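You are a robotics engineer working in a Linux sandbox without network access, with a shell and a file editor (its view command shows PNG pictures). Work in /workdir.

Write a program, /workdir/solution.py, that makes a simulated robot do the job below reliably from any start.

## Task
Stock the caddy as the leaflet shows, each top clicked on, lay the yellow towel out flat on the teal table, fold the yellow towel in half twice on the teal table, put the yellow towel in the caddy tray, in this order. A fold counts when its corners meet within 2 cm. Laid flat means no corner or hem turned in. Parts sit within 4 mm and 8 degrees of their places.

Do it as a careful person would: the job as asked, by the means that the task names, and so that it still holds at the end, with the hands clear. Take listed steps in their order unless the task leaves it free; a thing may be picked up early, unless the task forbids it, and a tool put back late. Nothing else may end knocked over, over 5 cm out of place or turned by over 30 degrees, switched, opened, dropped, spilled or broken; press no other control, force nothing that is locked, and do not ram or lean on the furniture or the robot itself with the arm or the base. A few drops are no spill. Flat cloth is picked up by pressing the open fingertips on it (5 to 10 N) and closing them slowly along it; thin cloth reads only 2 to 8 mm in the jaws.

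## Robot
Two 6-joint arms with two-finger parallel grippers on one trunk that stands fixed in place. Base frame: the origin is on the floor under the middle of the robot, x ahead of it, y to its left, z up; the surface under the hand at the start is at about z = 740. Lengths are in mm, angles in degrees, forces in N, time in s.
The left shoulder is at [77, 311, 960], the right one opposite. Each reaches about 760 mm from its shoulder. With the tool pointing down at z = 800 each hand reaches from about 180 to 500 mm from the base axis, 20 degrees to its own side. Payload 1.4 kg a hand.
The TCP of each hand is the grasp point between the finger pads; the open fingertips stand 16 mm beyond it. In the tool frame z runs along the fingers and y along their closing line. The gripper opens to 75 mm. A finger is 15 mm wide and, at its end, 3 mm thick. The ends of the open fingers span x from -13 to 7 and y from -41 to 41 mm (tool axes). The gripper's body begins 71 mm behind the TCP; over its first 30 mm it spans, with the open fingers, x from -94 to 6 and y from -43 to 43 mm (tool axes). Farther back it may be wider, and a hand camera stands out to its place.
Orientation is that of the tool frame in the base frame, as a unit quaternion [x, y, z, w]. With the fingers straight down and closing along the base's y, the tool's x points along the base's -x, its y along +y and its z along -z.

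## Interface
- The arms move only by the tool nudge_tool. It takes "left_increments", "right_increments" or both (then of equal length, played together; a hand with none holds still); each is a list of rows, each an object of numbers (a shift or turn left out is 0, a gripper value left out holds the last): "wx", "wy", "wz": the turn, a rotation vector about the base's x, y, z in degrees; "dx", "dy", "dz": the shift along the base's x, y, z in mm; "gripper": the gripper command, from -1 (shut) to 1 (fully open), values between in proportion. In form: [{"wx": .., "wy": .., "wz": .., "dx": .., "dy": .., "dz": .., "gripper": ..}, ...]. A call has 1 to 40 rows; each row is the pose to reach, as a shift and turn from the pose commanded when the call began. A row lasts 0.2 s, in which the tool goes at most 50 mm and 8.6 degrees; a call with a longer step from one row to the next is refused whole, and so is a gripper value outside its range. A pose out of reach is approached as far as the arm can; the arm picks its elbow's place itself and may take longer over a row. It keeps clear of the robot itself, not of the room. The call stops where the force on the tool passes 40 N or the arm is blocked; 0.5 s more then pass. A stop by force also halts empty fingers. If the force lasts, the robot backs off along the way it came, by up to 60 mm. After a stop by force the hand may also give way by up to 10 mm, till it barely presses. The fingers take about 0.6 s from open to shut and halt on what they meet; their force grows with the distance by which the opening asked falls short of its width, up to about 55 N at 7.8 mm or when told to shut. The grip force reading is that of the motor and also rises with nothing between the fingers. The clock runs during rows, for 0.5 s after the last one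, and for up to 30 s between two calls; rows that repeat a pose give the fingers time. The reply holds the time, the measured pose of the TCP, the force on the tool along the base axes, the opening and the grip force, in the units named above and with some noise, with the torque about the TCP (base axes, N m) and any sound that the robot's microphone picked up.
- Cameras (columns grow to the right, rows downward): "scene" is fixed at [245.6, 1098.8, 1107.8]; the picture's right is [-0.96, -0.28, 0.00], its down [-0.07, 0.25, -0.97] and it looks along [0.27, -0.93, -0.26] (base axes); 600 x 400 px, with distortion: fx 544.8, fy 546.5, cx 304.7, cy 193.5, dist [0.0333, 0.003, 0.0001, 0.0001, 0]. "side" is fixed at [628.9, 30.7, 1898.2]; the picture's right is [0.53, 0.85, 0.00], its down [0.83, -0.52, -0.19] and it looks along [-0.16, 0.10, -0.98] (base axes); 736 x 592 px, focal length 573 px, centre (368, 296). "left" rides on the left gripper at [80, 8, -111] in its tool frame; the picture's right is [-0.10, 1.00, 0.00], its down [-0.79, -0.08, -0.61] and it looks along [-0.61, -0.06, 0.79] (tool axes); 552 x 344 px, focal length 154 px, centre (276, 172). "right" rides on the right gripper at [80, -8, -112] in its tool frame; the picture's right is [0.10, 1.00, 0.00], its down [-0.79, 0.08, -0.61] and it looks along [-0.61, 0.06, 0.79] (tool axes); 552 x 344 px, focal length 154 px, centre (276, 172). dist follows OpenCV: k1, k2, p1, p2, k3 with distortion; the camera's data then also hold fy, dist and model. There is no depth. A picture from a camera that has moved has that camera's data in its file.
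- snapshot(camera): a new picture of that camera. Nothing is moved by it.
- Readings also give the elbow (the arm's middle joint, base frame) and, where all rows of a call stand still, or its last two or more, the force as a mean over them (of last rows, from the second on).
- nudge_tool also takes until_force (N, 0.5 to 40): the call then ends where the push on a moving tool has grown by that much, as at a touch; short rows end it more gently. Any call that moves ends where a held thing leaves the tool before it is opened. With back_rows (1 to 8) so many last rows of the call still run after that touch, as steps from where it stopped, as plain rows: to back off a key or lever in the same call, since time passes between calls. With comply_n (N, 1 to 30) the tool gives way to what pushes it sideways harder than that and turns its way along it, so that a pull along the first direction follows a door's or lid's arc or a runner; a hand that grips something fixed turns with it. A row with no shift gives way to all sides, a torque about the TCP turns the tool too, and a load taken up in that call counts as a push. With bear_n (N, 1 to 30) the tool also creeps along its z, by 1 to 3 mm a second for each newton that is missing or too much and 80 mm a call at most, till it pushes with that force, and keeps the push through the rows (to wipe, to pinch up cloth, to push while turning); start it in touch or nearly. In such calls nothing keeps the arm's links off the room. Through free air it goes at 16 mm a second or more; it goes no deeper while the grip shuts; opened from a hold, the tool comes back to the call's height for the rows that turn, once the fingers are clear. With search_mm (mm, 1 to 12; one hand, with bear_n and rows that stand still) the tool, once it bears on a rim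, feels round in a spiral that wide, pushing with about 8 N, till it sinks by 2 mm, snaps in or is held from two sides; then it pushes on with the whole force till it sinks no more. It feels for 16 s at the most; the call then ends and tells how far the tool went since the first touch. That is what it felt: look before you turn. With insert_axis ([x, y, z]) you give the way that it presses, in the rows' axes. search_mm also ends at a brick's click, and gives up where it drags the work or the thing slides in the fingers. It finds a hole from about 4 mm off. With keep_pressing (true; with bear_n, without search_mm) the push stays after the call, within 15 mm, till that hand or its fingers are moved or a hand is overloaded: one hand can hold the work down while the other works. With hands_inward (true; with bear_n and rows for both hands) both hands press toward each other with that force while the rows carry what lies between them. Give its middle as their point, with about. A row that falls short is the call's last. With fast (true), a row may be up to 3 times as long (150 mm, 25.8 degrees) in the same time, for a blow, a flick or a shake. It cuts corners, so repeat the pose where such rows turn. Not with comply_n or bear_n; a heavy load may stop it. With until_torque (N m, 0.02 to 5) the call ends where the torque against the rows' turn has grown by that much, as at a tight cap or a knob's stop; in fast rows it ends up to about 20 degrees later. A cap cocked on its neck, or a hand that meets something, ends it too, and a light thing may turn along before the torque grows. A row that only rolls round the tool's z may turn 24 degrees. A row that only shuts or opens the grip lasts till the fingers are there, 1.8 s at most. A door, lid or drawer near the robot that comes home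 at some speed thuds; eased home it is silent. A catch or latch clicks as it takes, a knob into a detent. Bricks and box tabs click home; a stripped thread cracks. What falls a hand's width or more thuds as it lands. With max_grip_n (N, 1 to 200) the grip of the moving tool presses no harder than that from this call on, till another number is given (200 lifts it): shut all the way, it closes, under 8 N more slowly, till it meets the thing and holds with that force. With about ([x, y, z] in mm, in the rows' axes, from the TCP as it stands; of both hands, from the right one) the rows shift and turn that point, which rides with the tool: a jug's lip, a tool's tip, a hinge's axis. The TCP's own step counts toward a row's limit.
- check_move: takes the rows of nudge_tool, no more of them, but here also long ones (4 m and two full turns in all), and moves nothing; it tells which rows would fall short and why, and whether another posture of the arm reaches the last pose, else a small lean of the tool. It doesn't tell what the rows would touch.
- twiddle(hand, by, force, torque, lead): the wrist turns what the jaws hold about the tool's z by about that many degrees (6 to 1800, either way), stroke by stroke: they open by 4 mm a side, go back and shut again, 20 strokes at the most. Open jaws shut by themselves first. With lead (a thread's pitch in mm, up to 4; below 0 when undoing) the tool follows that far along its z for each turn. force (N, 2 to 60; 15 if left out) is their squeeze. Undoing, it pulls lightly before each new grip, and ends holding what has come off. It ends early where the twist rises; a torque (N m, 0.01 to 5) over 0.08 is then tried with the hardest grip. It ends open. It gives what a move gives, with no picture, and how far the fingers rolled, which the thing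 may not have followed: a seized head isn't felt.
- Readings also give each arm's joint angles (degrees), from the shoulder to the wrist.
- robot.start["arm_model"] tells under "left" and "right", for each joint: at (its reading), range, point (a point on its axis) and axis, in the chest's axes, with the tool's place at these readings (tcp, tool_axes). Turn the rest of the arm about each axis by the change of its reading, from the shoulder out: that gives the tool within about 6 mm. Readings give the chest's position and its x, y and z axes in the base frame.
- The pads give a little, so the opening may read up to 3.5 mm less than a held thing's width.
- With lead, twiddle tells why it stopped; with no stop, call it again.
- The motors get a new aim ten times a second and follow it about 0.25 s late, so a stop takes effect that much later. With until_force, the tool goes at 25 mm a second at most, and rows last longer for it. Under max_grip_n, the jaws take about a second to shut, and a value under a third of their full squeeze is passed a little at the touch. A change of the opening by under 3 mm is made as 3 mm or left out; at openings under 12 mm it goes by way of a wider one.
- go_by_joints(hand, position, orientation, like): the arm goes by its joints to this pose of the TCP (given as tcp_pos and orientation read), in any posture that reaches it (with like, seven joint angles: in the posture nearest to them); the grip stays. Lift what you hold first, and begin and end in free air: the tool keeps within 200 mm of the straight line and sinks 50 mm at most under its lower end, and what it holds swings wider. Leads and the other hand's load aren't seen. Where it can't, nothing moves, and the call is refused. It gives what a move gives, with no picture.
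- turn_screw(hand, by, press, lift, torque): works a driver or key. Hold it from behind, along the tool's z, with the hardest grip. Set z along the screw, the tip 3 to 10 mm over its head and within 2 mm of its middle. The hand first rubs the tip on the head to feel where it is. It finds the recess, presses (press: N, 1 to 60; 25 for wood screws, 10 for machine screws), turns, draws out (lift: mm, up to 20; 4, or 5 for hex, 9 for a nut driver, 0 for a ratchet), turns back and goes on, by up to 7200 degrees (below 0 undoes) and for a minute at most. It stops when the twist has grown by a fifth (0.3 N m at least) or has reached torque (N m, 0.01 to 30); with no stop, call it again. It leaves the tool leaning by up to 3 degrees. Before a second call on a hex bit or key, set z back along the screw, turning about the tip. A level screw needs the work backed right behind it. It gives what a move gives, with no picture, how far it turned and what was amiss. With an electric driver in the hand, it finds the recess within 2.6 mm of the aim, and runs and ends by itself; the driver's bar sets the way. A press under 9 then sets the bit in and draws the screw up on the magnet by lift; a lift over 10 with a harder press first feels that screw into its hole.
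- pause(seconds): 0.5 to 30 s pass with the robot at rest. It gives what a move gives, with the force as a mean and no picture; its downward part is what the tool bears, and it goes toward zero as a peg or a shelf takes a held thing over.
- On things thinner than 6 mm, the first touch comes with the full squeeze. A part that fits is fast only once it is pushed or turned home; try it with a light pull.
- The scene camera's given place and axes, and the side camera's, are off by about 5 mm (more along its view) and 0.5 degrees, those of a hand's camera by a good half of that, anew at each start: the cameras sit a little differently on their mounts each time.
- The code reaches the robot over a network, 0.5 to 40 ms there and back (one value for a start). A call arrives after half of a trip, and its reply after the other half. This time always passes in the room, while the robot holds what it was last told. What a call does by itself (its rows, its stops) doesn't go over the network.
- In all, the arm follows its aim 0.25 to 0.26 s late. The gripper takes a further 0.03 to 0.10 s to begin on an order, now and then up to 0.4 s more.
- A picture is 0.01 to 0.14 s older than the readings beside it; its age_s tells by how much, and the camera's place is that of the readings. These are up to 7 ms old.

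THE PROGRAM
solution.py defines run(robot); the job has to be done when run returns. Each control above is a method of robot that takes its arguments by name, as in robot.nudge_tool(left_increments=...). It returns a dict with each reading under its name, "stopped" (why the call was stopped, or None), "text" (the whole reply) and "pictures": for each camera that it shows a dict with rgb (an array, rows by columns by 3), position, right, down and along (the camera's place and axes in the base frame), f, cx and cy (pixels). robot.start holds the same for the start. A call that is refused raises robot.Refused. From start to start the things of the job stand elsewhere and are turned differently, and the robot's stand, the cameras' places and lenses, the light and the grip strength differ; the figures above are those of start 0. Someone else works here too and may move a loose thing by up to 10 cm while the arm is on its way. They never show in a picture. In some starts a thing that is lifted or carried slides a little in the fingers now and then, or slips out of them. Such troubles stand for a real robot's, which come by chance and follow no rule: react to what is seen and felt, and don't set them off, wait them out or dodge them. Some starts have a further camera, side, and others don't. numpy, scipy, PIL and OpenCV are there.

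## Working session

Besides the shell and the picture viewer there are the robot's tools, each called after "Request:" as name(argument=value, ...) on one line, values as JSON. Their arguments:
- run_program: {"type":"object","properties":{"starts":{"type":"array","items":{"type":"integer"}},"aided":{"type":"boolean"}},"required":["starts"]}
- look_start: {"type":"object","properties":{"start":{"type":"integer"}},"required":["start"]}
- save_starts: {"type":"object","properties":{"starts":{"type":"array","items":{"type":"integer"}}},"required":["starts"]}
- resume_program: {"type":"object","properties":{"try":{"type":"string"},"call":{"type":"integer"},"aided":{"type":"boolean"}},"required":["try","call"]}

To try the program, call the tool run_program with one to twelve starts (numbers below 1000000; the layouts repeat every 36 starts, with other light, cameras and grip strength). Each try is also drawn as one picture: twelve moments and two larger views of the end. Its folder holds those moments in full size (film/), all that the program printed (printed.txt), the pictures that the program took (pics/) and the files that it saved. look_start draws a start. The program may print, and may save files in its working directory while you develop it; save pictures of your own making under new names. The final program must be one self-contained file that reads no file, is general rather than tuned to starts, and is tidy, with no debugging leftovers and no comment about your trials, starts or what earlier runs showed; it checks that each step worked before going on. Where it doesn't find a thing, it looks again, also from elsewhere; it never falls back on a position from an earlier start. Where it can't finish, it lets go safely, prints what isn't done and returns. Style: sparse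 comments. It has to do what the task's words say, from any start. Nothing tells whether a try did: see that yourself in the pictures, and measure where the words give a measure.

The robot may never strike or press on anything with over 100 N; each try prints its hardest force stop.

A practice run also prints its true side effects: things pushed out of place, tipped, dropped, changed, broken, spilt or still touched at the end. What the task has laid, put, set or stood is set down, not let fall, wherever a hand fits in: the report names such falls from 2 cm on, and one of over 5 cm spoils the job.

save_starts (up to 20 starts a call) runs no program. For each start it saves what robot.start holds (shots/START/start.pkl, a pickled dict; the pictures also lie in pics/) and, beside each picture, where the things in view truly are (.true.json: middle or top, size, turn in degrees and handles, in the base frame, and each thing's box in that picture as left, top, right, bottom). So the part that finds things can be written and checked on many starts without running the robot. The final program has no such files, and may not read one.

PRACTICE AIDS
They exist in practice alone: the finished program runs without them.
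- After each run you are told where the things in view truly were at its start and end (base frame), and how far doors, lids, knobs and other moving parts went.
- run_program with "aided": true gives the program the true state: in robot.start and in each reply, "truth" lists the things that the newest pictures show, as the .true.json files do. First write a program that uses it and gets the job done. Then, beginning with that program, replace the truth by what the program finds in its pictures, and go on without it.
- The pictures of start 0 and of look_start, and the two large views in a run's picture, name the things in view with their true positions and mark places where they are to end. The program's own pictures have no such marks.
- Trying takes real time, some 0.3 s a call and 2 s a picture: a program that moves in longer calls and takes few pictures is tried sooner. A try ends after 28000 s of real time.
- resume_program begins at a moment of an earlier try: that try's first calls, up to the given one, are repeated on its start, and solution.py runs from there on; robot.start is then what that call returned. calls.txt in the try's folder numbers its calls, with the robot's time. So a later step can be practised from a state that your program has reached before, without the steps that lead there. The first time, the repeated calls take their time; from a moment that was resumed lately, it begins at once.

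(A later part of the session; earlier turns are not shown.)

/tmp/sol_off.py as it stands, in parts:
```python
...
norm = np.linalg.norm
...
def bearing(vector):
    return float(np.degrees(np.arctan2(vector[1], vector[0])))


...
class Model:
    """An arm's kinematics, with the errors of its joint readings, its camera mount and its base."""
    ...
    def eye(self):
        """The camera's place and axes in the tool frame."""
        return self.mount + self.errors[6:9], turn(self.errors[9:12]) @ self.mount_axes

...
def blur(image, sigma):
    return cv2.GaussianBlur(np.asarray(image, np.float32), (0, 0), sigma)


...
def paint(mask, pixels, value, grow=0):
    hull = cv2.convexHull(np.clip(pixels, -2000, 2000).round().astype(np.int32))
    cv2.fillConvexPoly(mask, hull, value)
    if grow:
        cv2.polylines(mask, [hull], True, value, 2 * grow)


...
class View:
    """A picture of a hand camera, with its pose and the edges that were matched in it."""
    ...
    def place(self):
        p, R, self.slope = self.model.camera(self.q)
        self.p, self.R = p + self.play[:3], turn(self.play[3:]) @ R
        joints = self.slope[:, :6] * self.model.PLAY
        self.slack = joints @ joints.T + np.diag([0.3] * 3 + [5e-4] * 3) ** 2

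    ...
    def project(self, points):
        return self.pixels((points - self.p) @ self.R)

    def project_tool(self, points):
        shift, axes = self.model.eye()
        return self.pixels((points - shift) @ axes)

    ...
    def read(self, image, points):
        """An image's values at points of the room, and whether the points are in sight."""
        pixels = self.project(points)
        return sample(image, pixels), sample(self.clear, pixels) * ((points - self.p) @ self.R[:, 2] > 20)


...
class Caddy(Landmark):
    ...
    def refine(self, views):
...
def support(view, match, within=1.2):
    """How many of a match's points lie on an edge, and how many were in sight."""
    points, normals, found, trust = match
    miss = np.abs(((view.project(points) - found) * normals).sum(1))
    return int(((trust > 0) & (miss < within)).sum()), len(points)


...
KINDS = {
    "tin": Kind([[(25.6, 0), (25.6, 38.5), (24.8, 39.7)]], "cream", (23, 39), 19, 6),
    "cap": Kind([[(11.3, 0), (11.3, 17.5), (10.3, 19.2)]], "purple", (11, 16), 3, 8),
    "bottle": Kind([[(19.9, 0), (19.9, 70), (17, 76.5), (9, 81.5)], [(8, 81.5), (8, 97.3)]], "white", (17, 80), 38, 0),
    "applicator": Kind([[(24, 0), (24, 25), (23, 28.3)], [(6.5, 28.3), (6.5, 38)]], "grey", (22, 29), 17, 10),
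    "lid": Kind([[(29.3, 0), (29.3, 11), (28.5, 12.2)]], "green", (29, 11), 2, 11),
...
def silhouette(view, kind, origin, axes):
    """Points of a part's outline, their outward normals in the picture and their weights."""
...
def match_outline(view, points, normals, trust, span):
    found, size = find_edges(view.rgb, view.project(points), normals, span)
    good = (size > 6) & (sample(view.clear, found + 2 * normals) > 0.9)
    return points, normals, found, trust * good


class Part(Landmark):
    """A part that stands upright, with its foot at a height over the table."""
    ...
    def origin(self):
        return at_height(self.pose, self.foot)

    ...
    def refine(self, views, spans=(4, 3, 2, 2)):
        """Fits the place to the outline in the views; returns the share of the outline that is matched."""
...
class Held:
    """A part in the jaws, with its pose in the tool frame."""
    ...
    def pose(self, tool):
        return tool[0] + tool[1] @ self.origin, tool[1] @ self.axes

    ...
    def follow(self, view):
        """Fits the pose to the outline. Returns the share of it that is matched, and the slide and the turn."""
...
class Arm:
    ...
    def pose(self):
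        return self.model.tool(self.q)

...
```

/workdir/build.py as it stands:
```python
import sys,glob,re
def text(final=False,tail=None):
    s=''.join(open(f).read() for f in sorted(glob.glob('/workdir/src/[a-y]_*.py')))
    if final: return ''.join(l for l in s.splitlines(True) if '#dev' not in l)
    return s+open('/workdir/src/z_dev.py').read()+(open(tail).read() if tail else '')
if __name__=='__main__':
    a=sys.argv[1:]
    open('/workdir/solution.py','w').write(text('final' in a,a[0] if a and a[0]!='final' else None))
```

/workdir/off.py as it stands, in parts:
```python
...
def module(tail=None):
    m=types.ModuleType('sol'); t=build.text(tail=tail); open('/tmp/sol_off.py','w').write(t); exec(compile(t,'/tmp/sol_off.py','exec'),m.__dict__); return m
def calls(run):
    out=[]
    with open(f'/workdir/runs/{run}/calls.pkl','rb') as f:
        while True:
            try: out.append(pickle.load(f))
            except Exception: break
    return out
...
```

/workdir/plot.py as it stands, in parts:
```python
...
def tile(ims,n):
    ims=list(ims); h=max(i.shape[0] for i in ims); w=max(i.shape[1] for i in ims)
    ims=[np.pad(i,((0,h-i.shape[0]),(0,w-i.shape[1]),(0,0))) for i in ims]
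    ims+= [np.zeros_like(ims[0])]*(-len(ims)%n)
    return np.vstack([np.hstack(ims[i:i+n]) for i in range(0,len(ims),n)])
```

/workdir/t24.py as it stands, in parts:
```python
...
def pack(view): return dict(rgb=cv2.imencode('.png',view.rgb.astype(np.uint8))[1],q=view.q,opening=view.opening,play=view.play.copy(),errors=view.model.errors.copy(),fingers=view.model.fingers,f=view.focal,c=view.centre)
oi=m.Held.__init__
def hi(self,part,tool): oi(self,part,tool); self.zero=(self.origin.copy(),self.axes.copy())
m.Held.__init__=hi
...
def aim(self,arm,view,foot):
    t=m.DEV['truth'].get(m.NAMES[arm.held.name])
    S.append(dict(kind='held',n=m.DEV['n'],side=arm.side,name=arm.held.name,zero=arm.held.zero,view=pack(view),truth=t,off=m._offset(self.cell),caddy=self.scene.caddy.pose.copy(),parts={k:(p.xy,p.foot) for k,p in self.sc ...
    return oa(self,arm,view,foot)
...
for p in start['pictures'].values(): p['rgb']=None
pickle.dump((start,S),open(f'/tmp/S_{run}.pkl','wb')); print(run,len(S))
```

```bash
cd /workdir; cat > samples.py <<'E'
from off import *
from plot import tile
def load(m,run):
    start,S=pickle.load(open(f'/tmp/S_{run}.pkl','rb'))
    for s in S:
        M=m.Model(start,s['side']); v=s['view']; M.errors=v['errors']; M.fingers=v['fingers']
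        view=m.View(M,v['q'],v['opening'],dict(f=v['f'],cx=v['c'][0],cy=v['c'][1],rgb=cv2.imdecode(v['rgb'],1)))
        view.play=v['play']; view.place()
        yield s,view
def crop(view,pts_list,centre,half=55,k=3,text=''):
    c=np.int32(centre); im=np.clip(view.rgb,0,255).astype(np.uint8)[...,::-1]
    im=np.pad(im,((half,half),(half,half),(0,0)))[c[1]:c[1]+2*half,c[0]:c[0]+2*half]
    im=cv2.resize(im,None,fx=k,fy=k,interpolation=cv2.INTER_CUBIC)
    for pts,col in pts_list:
        for p in pts: cv2.circle(im,tuple(np.int32((p-c+half)*k)),1,col,-1)
    cv2.putText(im,text,(2,12),0,0.42,(255,255,255),1); return im
E
cat > t25.py <<'E'
from samples import *
m=module(); ims=[]
np.set_printoptions(precision=1,suppress=True,linewidth=200)
for run in (3,0,4,18,22,27):
    last=None; k=0
    for s,view in load(m,f'008_start{run}'):
        if s['kind']=='held':
            h=m.Held.__new__(m.Held); h.name=s['name']; h.kind=m.KINDS[h.name]; h.origin,h.axes=s['zero']
            tool=view.tool(); sil0=m.silhouette(view,h.kind,*h.pose(tool))
            s0=m.support(view,m.match_outline(view,*sil0,2),1.5)
            matched,moved=h.follow(view); sil1=m.silhouette(view,h.kind,*h.pose(tool))
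            key=(s['name'],s['zero'][0][0]); k=k+1 if key==last else 0; last=key
            if k<3: print(run,s['n'],s['name'],s0,round(s0[0]/max(s0[1],10),2),round(matched,2),moved*[1,1,1,57.3])
            if run==3 and k in (0,2): ims.append(crop(view,[(view.project(sil0[0]),(0,0,255)),(view.project(sil1[0]),(0,255,0))],view.project(sil0[0]).mean(0),text=f"{s['n']} {s['name']}"))
        elif run==3 and s['name']=='grip' and len(ims)<12:
            p=m.Part('grip',s['xy']); r=p.refine([view]); sil=m.silhouette(view,p.kind,p.origin,np.eye(3))
            ims.append(crop(view,[(view.project(sil[0]),(0,0,255))],view.project(sil[0]).mean(0),text=f"{s['n']} {r:.2f}"))
cv2.imwrite('v/a.png',tile(ims,4))
E
python3 t25.py
```

```text
3 33 bottle (30, 51) 0.59 0.62 [ 0.2  0.  -1.8 -0.2]
3 35 bottle (33, 51) 0.65 0.67 [ 0.   0.2 -1.4 -0.6]
3 37 bottle (33, 51) 0.65 0.53 [ 1.6 -0.   0.2 -6.2]
3 104 cap (13, 23) 0.57 0.73 [-0.7 -0.   2.6  0.9]
3 106 cap (18, 23) 0.78 0.78 [ 0.1 -0.1  0.1 -0.1]
3 129 applicator (37, 54) 0.69 0.96 [ 1.   0.  -1.4  0.2]
3 131 applicator (35, 54) 0.65 0.94 [-2.6  0.1 -1.1 -1.1]
3 133 applicator (37, 54) 0.69 0.67 [-2.1 -0.  -1.2 -0.7]
0 31 bottle (46, 58) 0.79 0.72 [-0.1 -0.1 -1.3 -0.3]
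0 33 bottle (45, 58) 0.78 0.74 [ 0.1 -0.2 -1.3 -0.2]
0 35 bottle (44, 57) 0.77 0.73 [-0.  -0.1 -1.4 -0. ]
0 52 cap (20, 22) 0.91 0.95 [ 0.  -0.1  0.1 -0. ]
0 54 cap (20, 22) 0.91 0.95 [ 0.1 -0.   0.  -0.1]
0 56 cap (20, 22) 0.91 0.95 [ 0.1 -0.   0.  -0.1]
0 79 applicator (60, 63) 0.95 0.89 [ 0.4 -0.   0.1  0.1]
0 92 applicator (48, 52) 0.92 0.89 [ 0.8 -0.1 -0.6  0.2]
0 158 grip (26, 32) 0.81 0.79 [-0.8 -0.4  0.4  0.4]
0 160 grip (28, 32) 0.88 0.73 [-0.7 -0.4  0.4  0.6]
0 162 grip (24, 32) 0.75 0.76 [-0.9 -0.4  0.3  0.4]
0 193 tin (35, 40) 0.88 0.9 [-0.9  0.1 -0.   0.5]
0 195 tin (36, 40) 0.9 0.95 [-0.9  0.2  0.3  1.1]
0 197 tin (35, 40) 0.88 0.9 [-1.   0.1  0.5  1.1]
0 224 lid (18, 36) 0.5 0.44 [-0.1  0.   0.4 -2.1]
0 237 lid (34, 38) 0.89 0.87 [-0.8  0.   0.4 -0.7]
0 239 lid (36, 38) 0.95 0.95 [-0.7  0.2  0.5 -0.2]
0 241 lid (36, 38) 0.95 0.95 [-0.7  0.1  0.5 -0.1]
4 33 bottle (36, 46) 0.78 0.91 [-0.3 -0.1  1.8  1.4]
4 35 bottle (37, 46) 0.8 0.89 [-0.3 -0.1  2.   1.6]
4 37 bottle (34, 46) 0.74 0.8 [ 0.  -0.   1.9  0.1]
4 62 cap (14, 26) 0.54 0.57 [ 0.5 -0.2 -0.5  2.6]
4 75 cap (22, 24) 0.92 0.92 [-0.1 -0.  -0.2 -0.1]
4 77 cap (22, 24) 0.92 0.88 [-0.1 -0.  -0.2  0.1]
4 79 cap (22, 24) 0.92 0.92 [ 0.3 -0.1 -0.4 -0.2]
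4 104 applicator (50, 52) 0.96 0.93 [ 0.6  0.2 -0.9  0.3]
4 106 applicator (47, 52) 0.9 0.72 [-2.   0.1 -0.7 -1.2]
4 108 applicator (47, 52) 0.9 0.87 [ 0.3  0.2 -0.7  0.4]
4 168 grip (34, 37) 0.92 0.89 [ 0.6 -0.3 -0.1  0.9]
4 181 grip (28, 34) 0.82 0.79 [-0.2  0.1  0.2  0. ]
4 183 grip (25, 34) 0.74 0.76 [-0.2  0.1  0.4  0.2]
4 185 grip (26, 34) 0.76 0.71 [-0.3  0.1  0.2 -0.2]
4 206 tin (32, 34) 0.94 0.83 [ 0.4 -0.3 -0.3  0.2]
4 208 tin (31, 34) 0.91 0.85 [-1.1  0.   0.4  0.2]
4 228 lid (32, 35) 0.91 0.86 [-0.1  0.1  0.1  0.5]
4 230 lid (21, 35) 0.6 0.84 [-0.6  0.2 -2.8 -5.5]
18 32 bottle (45, 56) 0.8 0.73 [ 0.3 -0.1 -1.5  0.2]
18 34 bottle (47, 56) 0.84 0.76 [ 0.2 -0.1 -1.4  0.1]
18 36 bottle (45, 56) 0.8 0.71 [ 0.1 -0.  -1.3  0. ]
18 55 cap (20, 21) 0.95 0.95 [ 0.5 -0.1 -0.8 -0.8]
18 57 cap (20, 21) 0.95 0.95 [ 0.4  0.1 -0.8 -0.7]
18 59 cap (20, 21) 0.95 0.95 [ 0.4  0.1 -0.8 -0.7]
18 81 applicator (35, 37) 0.95 0.89 [-0.3  0.1  0.8  0.6]
18 83 applicator (31, 37) 0.84 0.55 [-1.9  0.3  1.8  1.1]
18 85 applicator (34, 37) 0.92 0.74 [-0.5  0.3  1.   1. ]
18 110 grip (31, 33) 0.94 0.82 [-0.7  0.1  0.9 -0. ]
18 112 grip (27, 33) 0.82 0.85 [-0.7  0.1  1.1  0.2]
18 114 grip (27, 33) 0.82 0.79 [-0.8  0.   0.9 -0.1]
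18 137 tin (33, 37) 0.89 0.82 [ 0.3 -0.5 -1.   0.4]
18 139 tin (31, 37) 0.84 0.66 [-0.8  0.   0.2  1.2]
18 156 lid (37, 40) 0.93 0.93 [ 0.2  0.1  0.1 -0.7]
18 158 lid (35, 40) 0.88 0.83 [-1.4  0.5 -3.9 -8. ]
18 160 lid (37, 40) 0.93 0.9 [ 0.   0.2  0.1 -1.1]
22 33 bottle (34, 43) 0.79 0.88 [-0.4  0.1  1.4  1.1]
22 35 bottle (35, 43) 0.81 0.83 [-0.2  0.1  1.3  1.2]
22 37 bottle (36, 43) 0.84 0.79 [-0.1 -0.   1.2  0.8]
22 63 cap (21, 23) 0.91 0.91 [-0.5  0.1  0.4 -0.3]
22 65 cap (21, 23) 0.91 0.91 [-0.5  0.   0.4 -0.2]
22 67 cap (21, 23) 0.91 0.91 [-0.5 -0.   0.4 -0.2]
22 93 applicator (35, 46) 0.76 0.67 [ 0.6  0.1 -0.6 -0.9]
22 107 applicator (49, 51) 0.96 0.98 [ 0.7  0.  -0.5  0.2]
22 109 applicator (49, 51) 0.96 0.92 [ 0.6  0.  -0.7  0.1]
22 126 grip (25, 27) 0.93 0.93 [ 0.2  0.1 -0.6 -0.5]
22 139 grip (30, 34) 0.88 0.88 [-0.9 -0.1  0.9  0.4]
22 141 grip (26, 34) 0.76 0.74 [-0.8 -0.   1.   0.3]
22 143 grip (25, 34) 0.74 0.74 [-0.6 -0.1  0.7  0.2]
22 167 tin (19, 38) 0.5 0.93 [ 0.5  0.  -4.8  0.1]
22 169 tin (14, 40) 0.35 0.81 [-0.1  0.  -3.6  1.9]
22 186 lid (31, 38) 0.82 0.76 [-0.   0.  -0.3 -1. ]
22 199 lid (30, 35) 0.86 0.86 [-0.4 -0.1  0.7 -0.4]
22 201 lid (34, 35) 0.97 0.97 [-0.5 -0.   0.6 -0.6]
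22 203 lid (32, 35) 0.91 0.92 [-0.4 -0.1  0.3 -0.7]
27 31 bottle (42, 47) 0.89 0.84 [-0.7 -0.1  0.2 -0.7]
27 44 bottle (43, 50) 0.86 0.85 [-0.  -0.1 -1.5 -0.5]
27 46 bottle (43, 50) 0.86 0.78 [-0.  -0.1 -1.3 -0.6]
27 48 bottle (41, 50) 0.82 0.76 [-0.1 -0.  -1.3 -0.5]
27 68 cap (20, 24) 0.83 0.83 [-0.  -0.1  0.1  0.1]
27 70 cap (18, 24) 0.75 0.75 [-0.4  0.1  0.2  0.1]
27 72 cap (22, 24) 0.92 0.92 [ 0.1 -0.  -0.  -0. ]
27 97 applicator (34, 36) 0.94 0.94 [-0.2  0.1  0.2  0.4]
27 99 applicator (33, 36) 0.92 0.87 [-0.3 -0.   0.6  1.2]
27 101 applicator (21, 36) 0.58 0.89 [-2.8  0.1  0.5 -0.2]
27 124 grip (29, 34) 0.85 0.85 [-0.9  0.3  0.7 -0.1]
27 126 grip (27, 34) 0.79 0.76 [-0.8  0.2  0.9  0.3]
27 128 grip (30, 34) 0.88 0.76 [-0.6  0.3  0.4  0. ]
27 160 tin (32, 36) 0.89 0.89 [-1.5  0.2  1.3  0.8]
27 162 tin (32, 36) 0.89 0.81 [-1.  -0.1  1.1  1.2]
27 164 tin (33, 36) 0.92 0.83 [ 0.3 -0.2  0.6  1.4]
27 199 lid (35, 39) 0.9 0.9 [-0.2  0.   0.1 -0.4]
27 201 lid (13, 39) 0.33 0.42 [ 1.3 -0.1  1.2  5. ]
27 203 lid (11, 39) 0.28 0.23 [ 0.1 -0.   0.   1.5]
```

View /workdir/v/a.png

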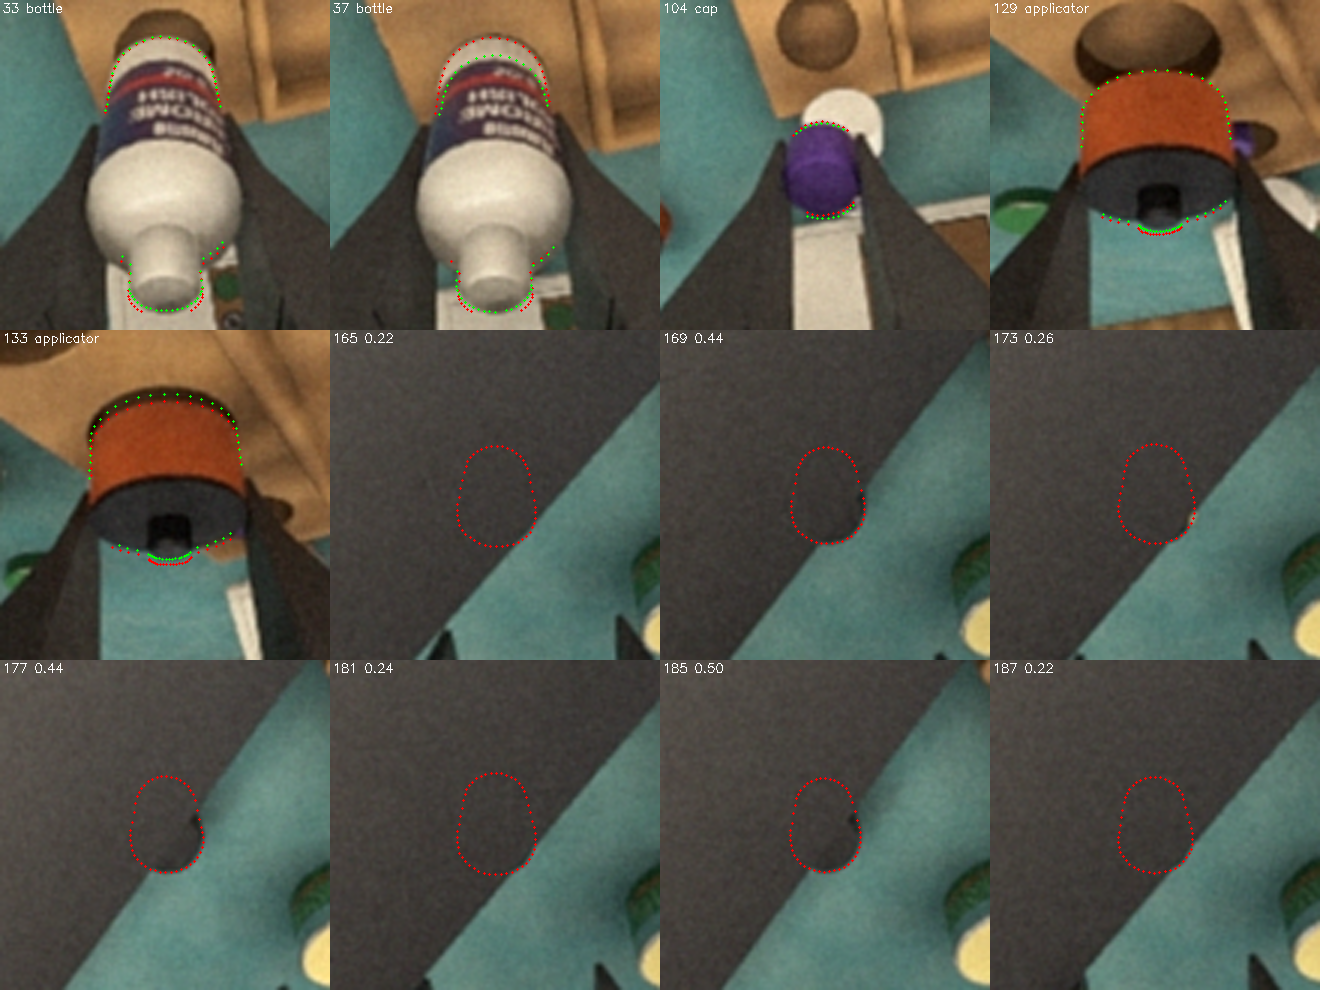

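```bash
cd /workdir; python3 - <<'E'
import re
t=open('t24.py').read()
t=t.replace("def hi(self,part,tool): oi(self,part,tool); self.zero=(self.origin.copy(),self.axes.copy())","""LAST={}
osn=m.Arm.snap
def snap0(self):
    v=osn(self); LAST['v']=v; return v
m.Arm.snap=snap0
def hi(self,part,tool): oi(self,part,tool); self.zero=(self.origin.copy(),self.axes.copy()); self.pic=pack(LAST['v'])""").replace("zero=arm.held.zero,","zero=arm.held.zero,pic=arm.held.pic,")
open('t24.py','w').write(t)
E
(for p in "0 3" "4 18" "22 27"; do for s in $p; do python3 t24.py 008_start$s & done; wait; done); cat > t26.py <<'E'
from samples import *
m=module(); ims=[]
np.set_printoptions(precision=1,suppress=True,linewidth=200)
for run in (3,0,4,18,22,27):
    last=None; k=0
    for s,view in load(m,f'008_start{run}'):
        if s['kind']=='held':
            h=m.Held.__new__(m.Held); h.name=s['name']; h.kind=m.KINDS[h.name]; h.origin,h.axes=s['zero']
            clear=view.clear.copy(); mask=np.zeros_like(clear)
            for cloud in h.kind.clouds: m.paint(mask,view.project_tool(cloud@h.axes.T+h.origin),1)
            rows,cols=np.nonzero(mask*cv2.erode(clear,np.ones((13,1))))
            A=np.log(m.blur(cv2.imdecode(s['pic']['rgb'],1),0.7)+8); B=np.log(m.blur(view.rgb,0.7)+8)
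            cost=[]
            for v in range(-9,10):
                d=B[rows+v,cols]-A[rows,cols]; d-=np.median(d,axis=0)
                cost.append(np.minimum(m.norm(d,axis=1),0.5).mean())
            cost=np.array(cost)
            key=(s['name'],s['zero'][0][0]); k=k+1 if key==last else 0; last=key
            if k<3 and (np.argmin(cost)!=9 or cost[9]>0.2): print(run,s['n'],s['name'],len(rows),'best',np.argmin(cost)-9,np.int32(cost[3:16]*1000))
        elif run==3 and s['name']=='grip' and len(ims)<2:
            print(s['xy'],view.p,view.tool()[0],m.bearing(-view.tool()[1][:,0])); ims.append(view.rgb.astype(np.uint8)[...,::-1])
cv2.imwrite('v/a.png',tile(ims,2))
E
python3 t26.py
```

```text
008_start3 27
008_start0 43
008_start18 34
008_start4 40
008_start27 51
008_start22 44
[196.  133.5] [136.  232.5 905.2] [204.4 141.9 832.2] -49.499306818671805
[196.3 134.4] [129.7 227.  929.6] [196.9 135.8 856.1] -50.110355313756614
0 52 cap 500 best 0 [317 305 292 277 260 244 229 271 307 334 356 375 405]
0 54 cap 500 best 0 [316 303 295 289 282 271 257 318 348 373 392 407 430]
0 56 cap 500 best 0 [314 301 293 289 282 272 261 319 347 371 388 403 431]
0 79 applicator 1939 best 0 [370 361 352 342 328 315 298 313 333 347 353 361 368]
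0 92 applicator 2180 best 0 [352 342 333 324 314 297 267 308 320 331 341 350 362]
0 158 grip 865 best 0 [342 331 318 303 288 274 253 262 278 291 302 318 335]
0 160 grip 865 best 0 [344 334 322 308 291 274 253 259 275 290 306 319 331]
0 162 grip 866 best 0 [356 348 338 324 308 290 265 269 283 298 310 321 332]
0 195 tin 2884 best 0 [332 311 293 273 254 232 203 221 244 267 292 315 337]
0 197 tin 2879 best 0 [334 315 297 277 258 237 210 227 248 269 293 315 335]
0 224 lid 1791 best 0 [296 281 266 253 241 227 202 222 244 262 282 301 319]
0 237 lid 2765 best -1 [175 169 166 164 163 160 168 184 199 213 227 240 251]
0 239 lid 2773 best -1 [170 166 163 161 161 160 166 182 198 213 228 242 254]
0 241 lid 2776 best -1 [170 165 162 161 160 158 164 179 195 211 225 239 251]
4 62 cap 372 best 0 [326 308 291 275 268 269 258 259 303 327 356 380 397]
4 168 grip 781 best 1 [305 291 280 270 246 209 158 158 210 249 276 292 305]
4 181 grip 800 best 0 [316 308 298 284 269 255 233 233 235 242 246 249 260]
4 183 grip 797 best 1 [304 298 290 278 266 255 237 236 241 247 254 261 269]
4 185 grip 797 best 0 [291 289 280 271 262 254 240 247 251 255 258 263 271]
4 206 tin 2618 best 0 [320 303 287 270 253 237 227 248 272 295 319 341 364]
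4 208 tin 2614 best 0 [329 312 296 279 263 244 233 253 277 298 320 339 360]
18 55 cap 516 best 0 [270 248 234 228 226 220 210 265 306 340 382 413 437]
18 57 cap 516 best 0 [271 250 235 227 223 218 209 270 314 351 391 419 438]
18 59 cap 516 best 0 [271 253 241 236 232 227 217 274 317 351 393 421 442]
18 110 grip 928 best 0 [333 314 295 275 252 222 201 209 226 244 260 265 266]
18 137 tin 3043 best 0 [328 312 295 279 261 237 218 230 240 251 265 281 297]
18 139 tin 3043 best 0 [335 321 304 287 268 244 226 236 244 254 266 279 291]
18 160 lid 2241 best -1 [247 235 221 207 195 188 193 207 221 233 243 253 263]
22 63 cap 426 best 1 [321 319 319 320 324 328 321 315 326 332 339 345 354]
22 65 cap 426 best -4 [314 311 311 311 313 319 317 314 324 330 335 340 348]
22 67 cap 426 best -6 [336 336 340 343 349 356 352 342 348 352 357 363 368]
22 139 grip 804 best 0 [312 306 299 292 283 276 260 273 279 287 296 304 309]
22 141 grip 798 best 0 [279 278 277 272 268 266 260 274 283 290 298 305 307]
22 143 grip 804 best 0 [276 273 269 269 269 268 259 274 283 291 298 303 304]
22 167 tin 2671 best -3 [264 252 236 225 250 270 292 312 330 349 372 388 405]
22 169 tin 2667 best -3 [281 268 249 238 262 279 297 313 327 342 360 374 391]
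22 199 lid 2606 best -1 [250 244 237 232 228 224 231 242 248 252 258 264 269]
22 201 lid 2606 best -1 [254 247 240 234 229 223 226 236 242 246 250 255 259]
22 203 lid 2598 best -1 [252 245 237 231 226 221 226 236 242 248 253 259 266]
27 31 bottle 4403 best 0 [358 347 334 318 302 275 250 280 310 334 352 369 381]
27 72 cap 515 best -1 [276 257 239 220 201 178 180 202 242 276 307 335 357]
27 124 grip 917 best 1 [295 288 279 267 252 233 215 213 221 232 243 246 254]
27 126 grip 917 best 0 [270 264 262 257 245 228 208 209 219 232 245 258 266]
27 128 grip 917 best 1 [275 268 260 258 248 233 214 210 221 232 243 255 265]
27 160 tin 3002 best 0 [301 286 272 257 243 224 214 247 277 300 323 346 371]
27 162 tin 3002 best 0 [317 303 287 271 257 238 228 253 277 296 317 338 360]
27 164 tin 2997 best 0 [321 307 292 277 263 244 234 260 281 298 317 337 358]
27 201 lid 2133 best 8 [371 364 359 355 352 348 344 340 336 332 327 324 320]
27 203 lid 2105 best -1 [468 461 451 443 432 424 428 439 452 459 461 458 455]
```

View /workdir/v/a.png

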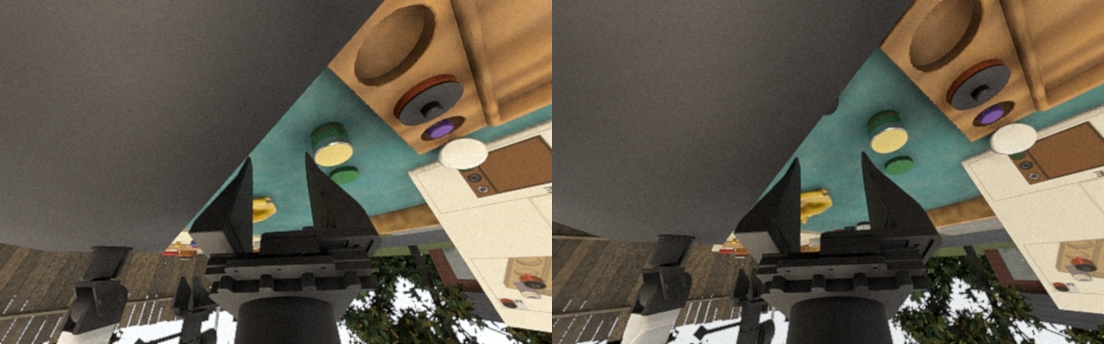

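```bash
cd /workdir; cat > t27.py <<'E'
from samples import *
m=module(); V=[]
for s,view in load(m,'008_start3'):
    if s['kind']=='stand' and s['name']=='grip' and len(V)<2: V.append(view)
A=[];b=[]
for view,pts in zip(V,([(385,2),(330,65),(240,168)],[(365,2),(328,48),(238,162)])):
    for u,v in pts:
        d=view.R@np.r_[(np.array([u,v])-view.centre)/view.focal,1]
        print(view.p,d[0]/d[2]); A.append([1,-d[0]/d[2]]); b.append(view.p[0]-view.p[2]*d[0]/d[2])
print(np.linalg.lstsq(np.array(A),np.array(b),rcond=None)[0])
E
python3 t27.py; grep -h "out of reach" -r runs/008_start3/calls.txt | head -3; python3 - <<'E'
import sys; sys.path.insert(0,'/workdir')
from off import *
for s in (3,0,4,18,27):
  for i,(n,a,r) in enumerate(calls(f'008_start{s}')):
    for l in r.get('text','').splitlines():
        if 'out of reach' in l: print(s,i,r['left_tcp_pos'],l[50:220])
E
```

```text
[136.  232.5 905.2] -0.5324764904540729
[136.  232.5 905.2] -0.534995764959727
[136.  232.5 905.2] -0.5449558263192668
[129.7 227.  929.6] -0.45485293183814873
[129.7 227.  929.6] -0.45292294703737623
[129.7 227.  929.6] -0.45679843647159796
[167.1 847.4]
3 164 [211.0, 146.4, 829.2] rm can: row 4 (row 4: the arm would meet the robot's body; short by 11.0 mm and 2.0 degrees)
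3 168 [203.7, 140.7, 853.1] rm can: row 5 (row 5: the arm would meet the robot's body; short by 8.0 mm and 0.0 degrees)
3 172 [203.4, 139.8, 843.1] rm can: row 6 (row 6: the arm would meet the robot's body; short by 30.0 mm and 0.0 degrees)
3 176 [204.5, 140.8, 855.3] rm can: row 5 (row 5: the arm would meet the robot's body; short by 6.0 mm and 0.0 degrees)
3 180 [207.4, 138.9, 835.5] rm can: row 6 (row 6: the arm would meet the robot's body; short by 25.0 mm and 0.0 degrees)
3 184 [201.5, 140.7, 864.3] rm can: row 5 (row 5: the arm would meet the robot's body; short by 17.0 mm and 0.0 degrees)
3 186 [202.2, 143.0, 841.1] rm can: row 2 (row 2: the arm would meet the robot's body; short by 6.0 mm and 0.0 degrees)
3 190 [201.9, 139.5, 862.4] rm can: row 5 (row 5: the arm would meet the robot's body; short by 12.0 mm and 0.0 degrees)
27 215 [401.9, 242.0, 792.5] rm can: row 8 (row 8: the arm would meet the robot's body; short by 7.0 mm and 1.0 degrees)
27 268 [392.2, 240.1, 783.8] rm can: row 1 (row 1: the arm would meet the robot's body; short by 6.0 mm and 1.0 degrees)
27 269 [392.1, 240.1, 783.8] rm can: row 1 (row 1: the arm would meet the robot's body; short by 6.0 mm and 1.0 degrees)
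27 270 [392.1, 240.1, 783.8] rm can: row 1 (row 1: the arm would meet the robot's body; short by 6.0 mm and 1.0 degrees)
27 271 [392.1, 240.1, 783.8] rm can: row 1 (row 1: the arm would meet the robot's body; short by 6.0 mm and 1.0 degrees)
```

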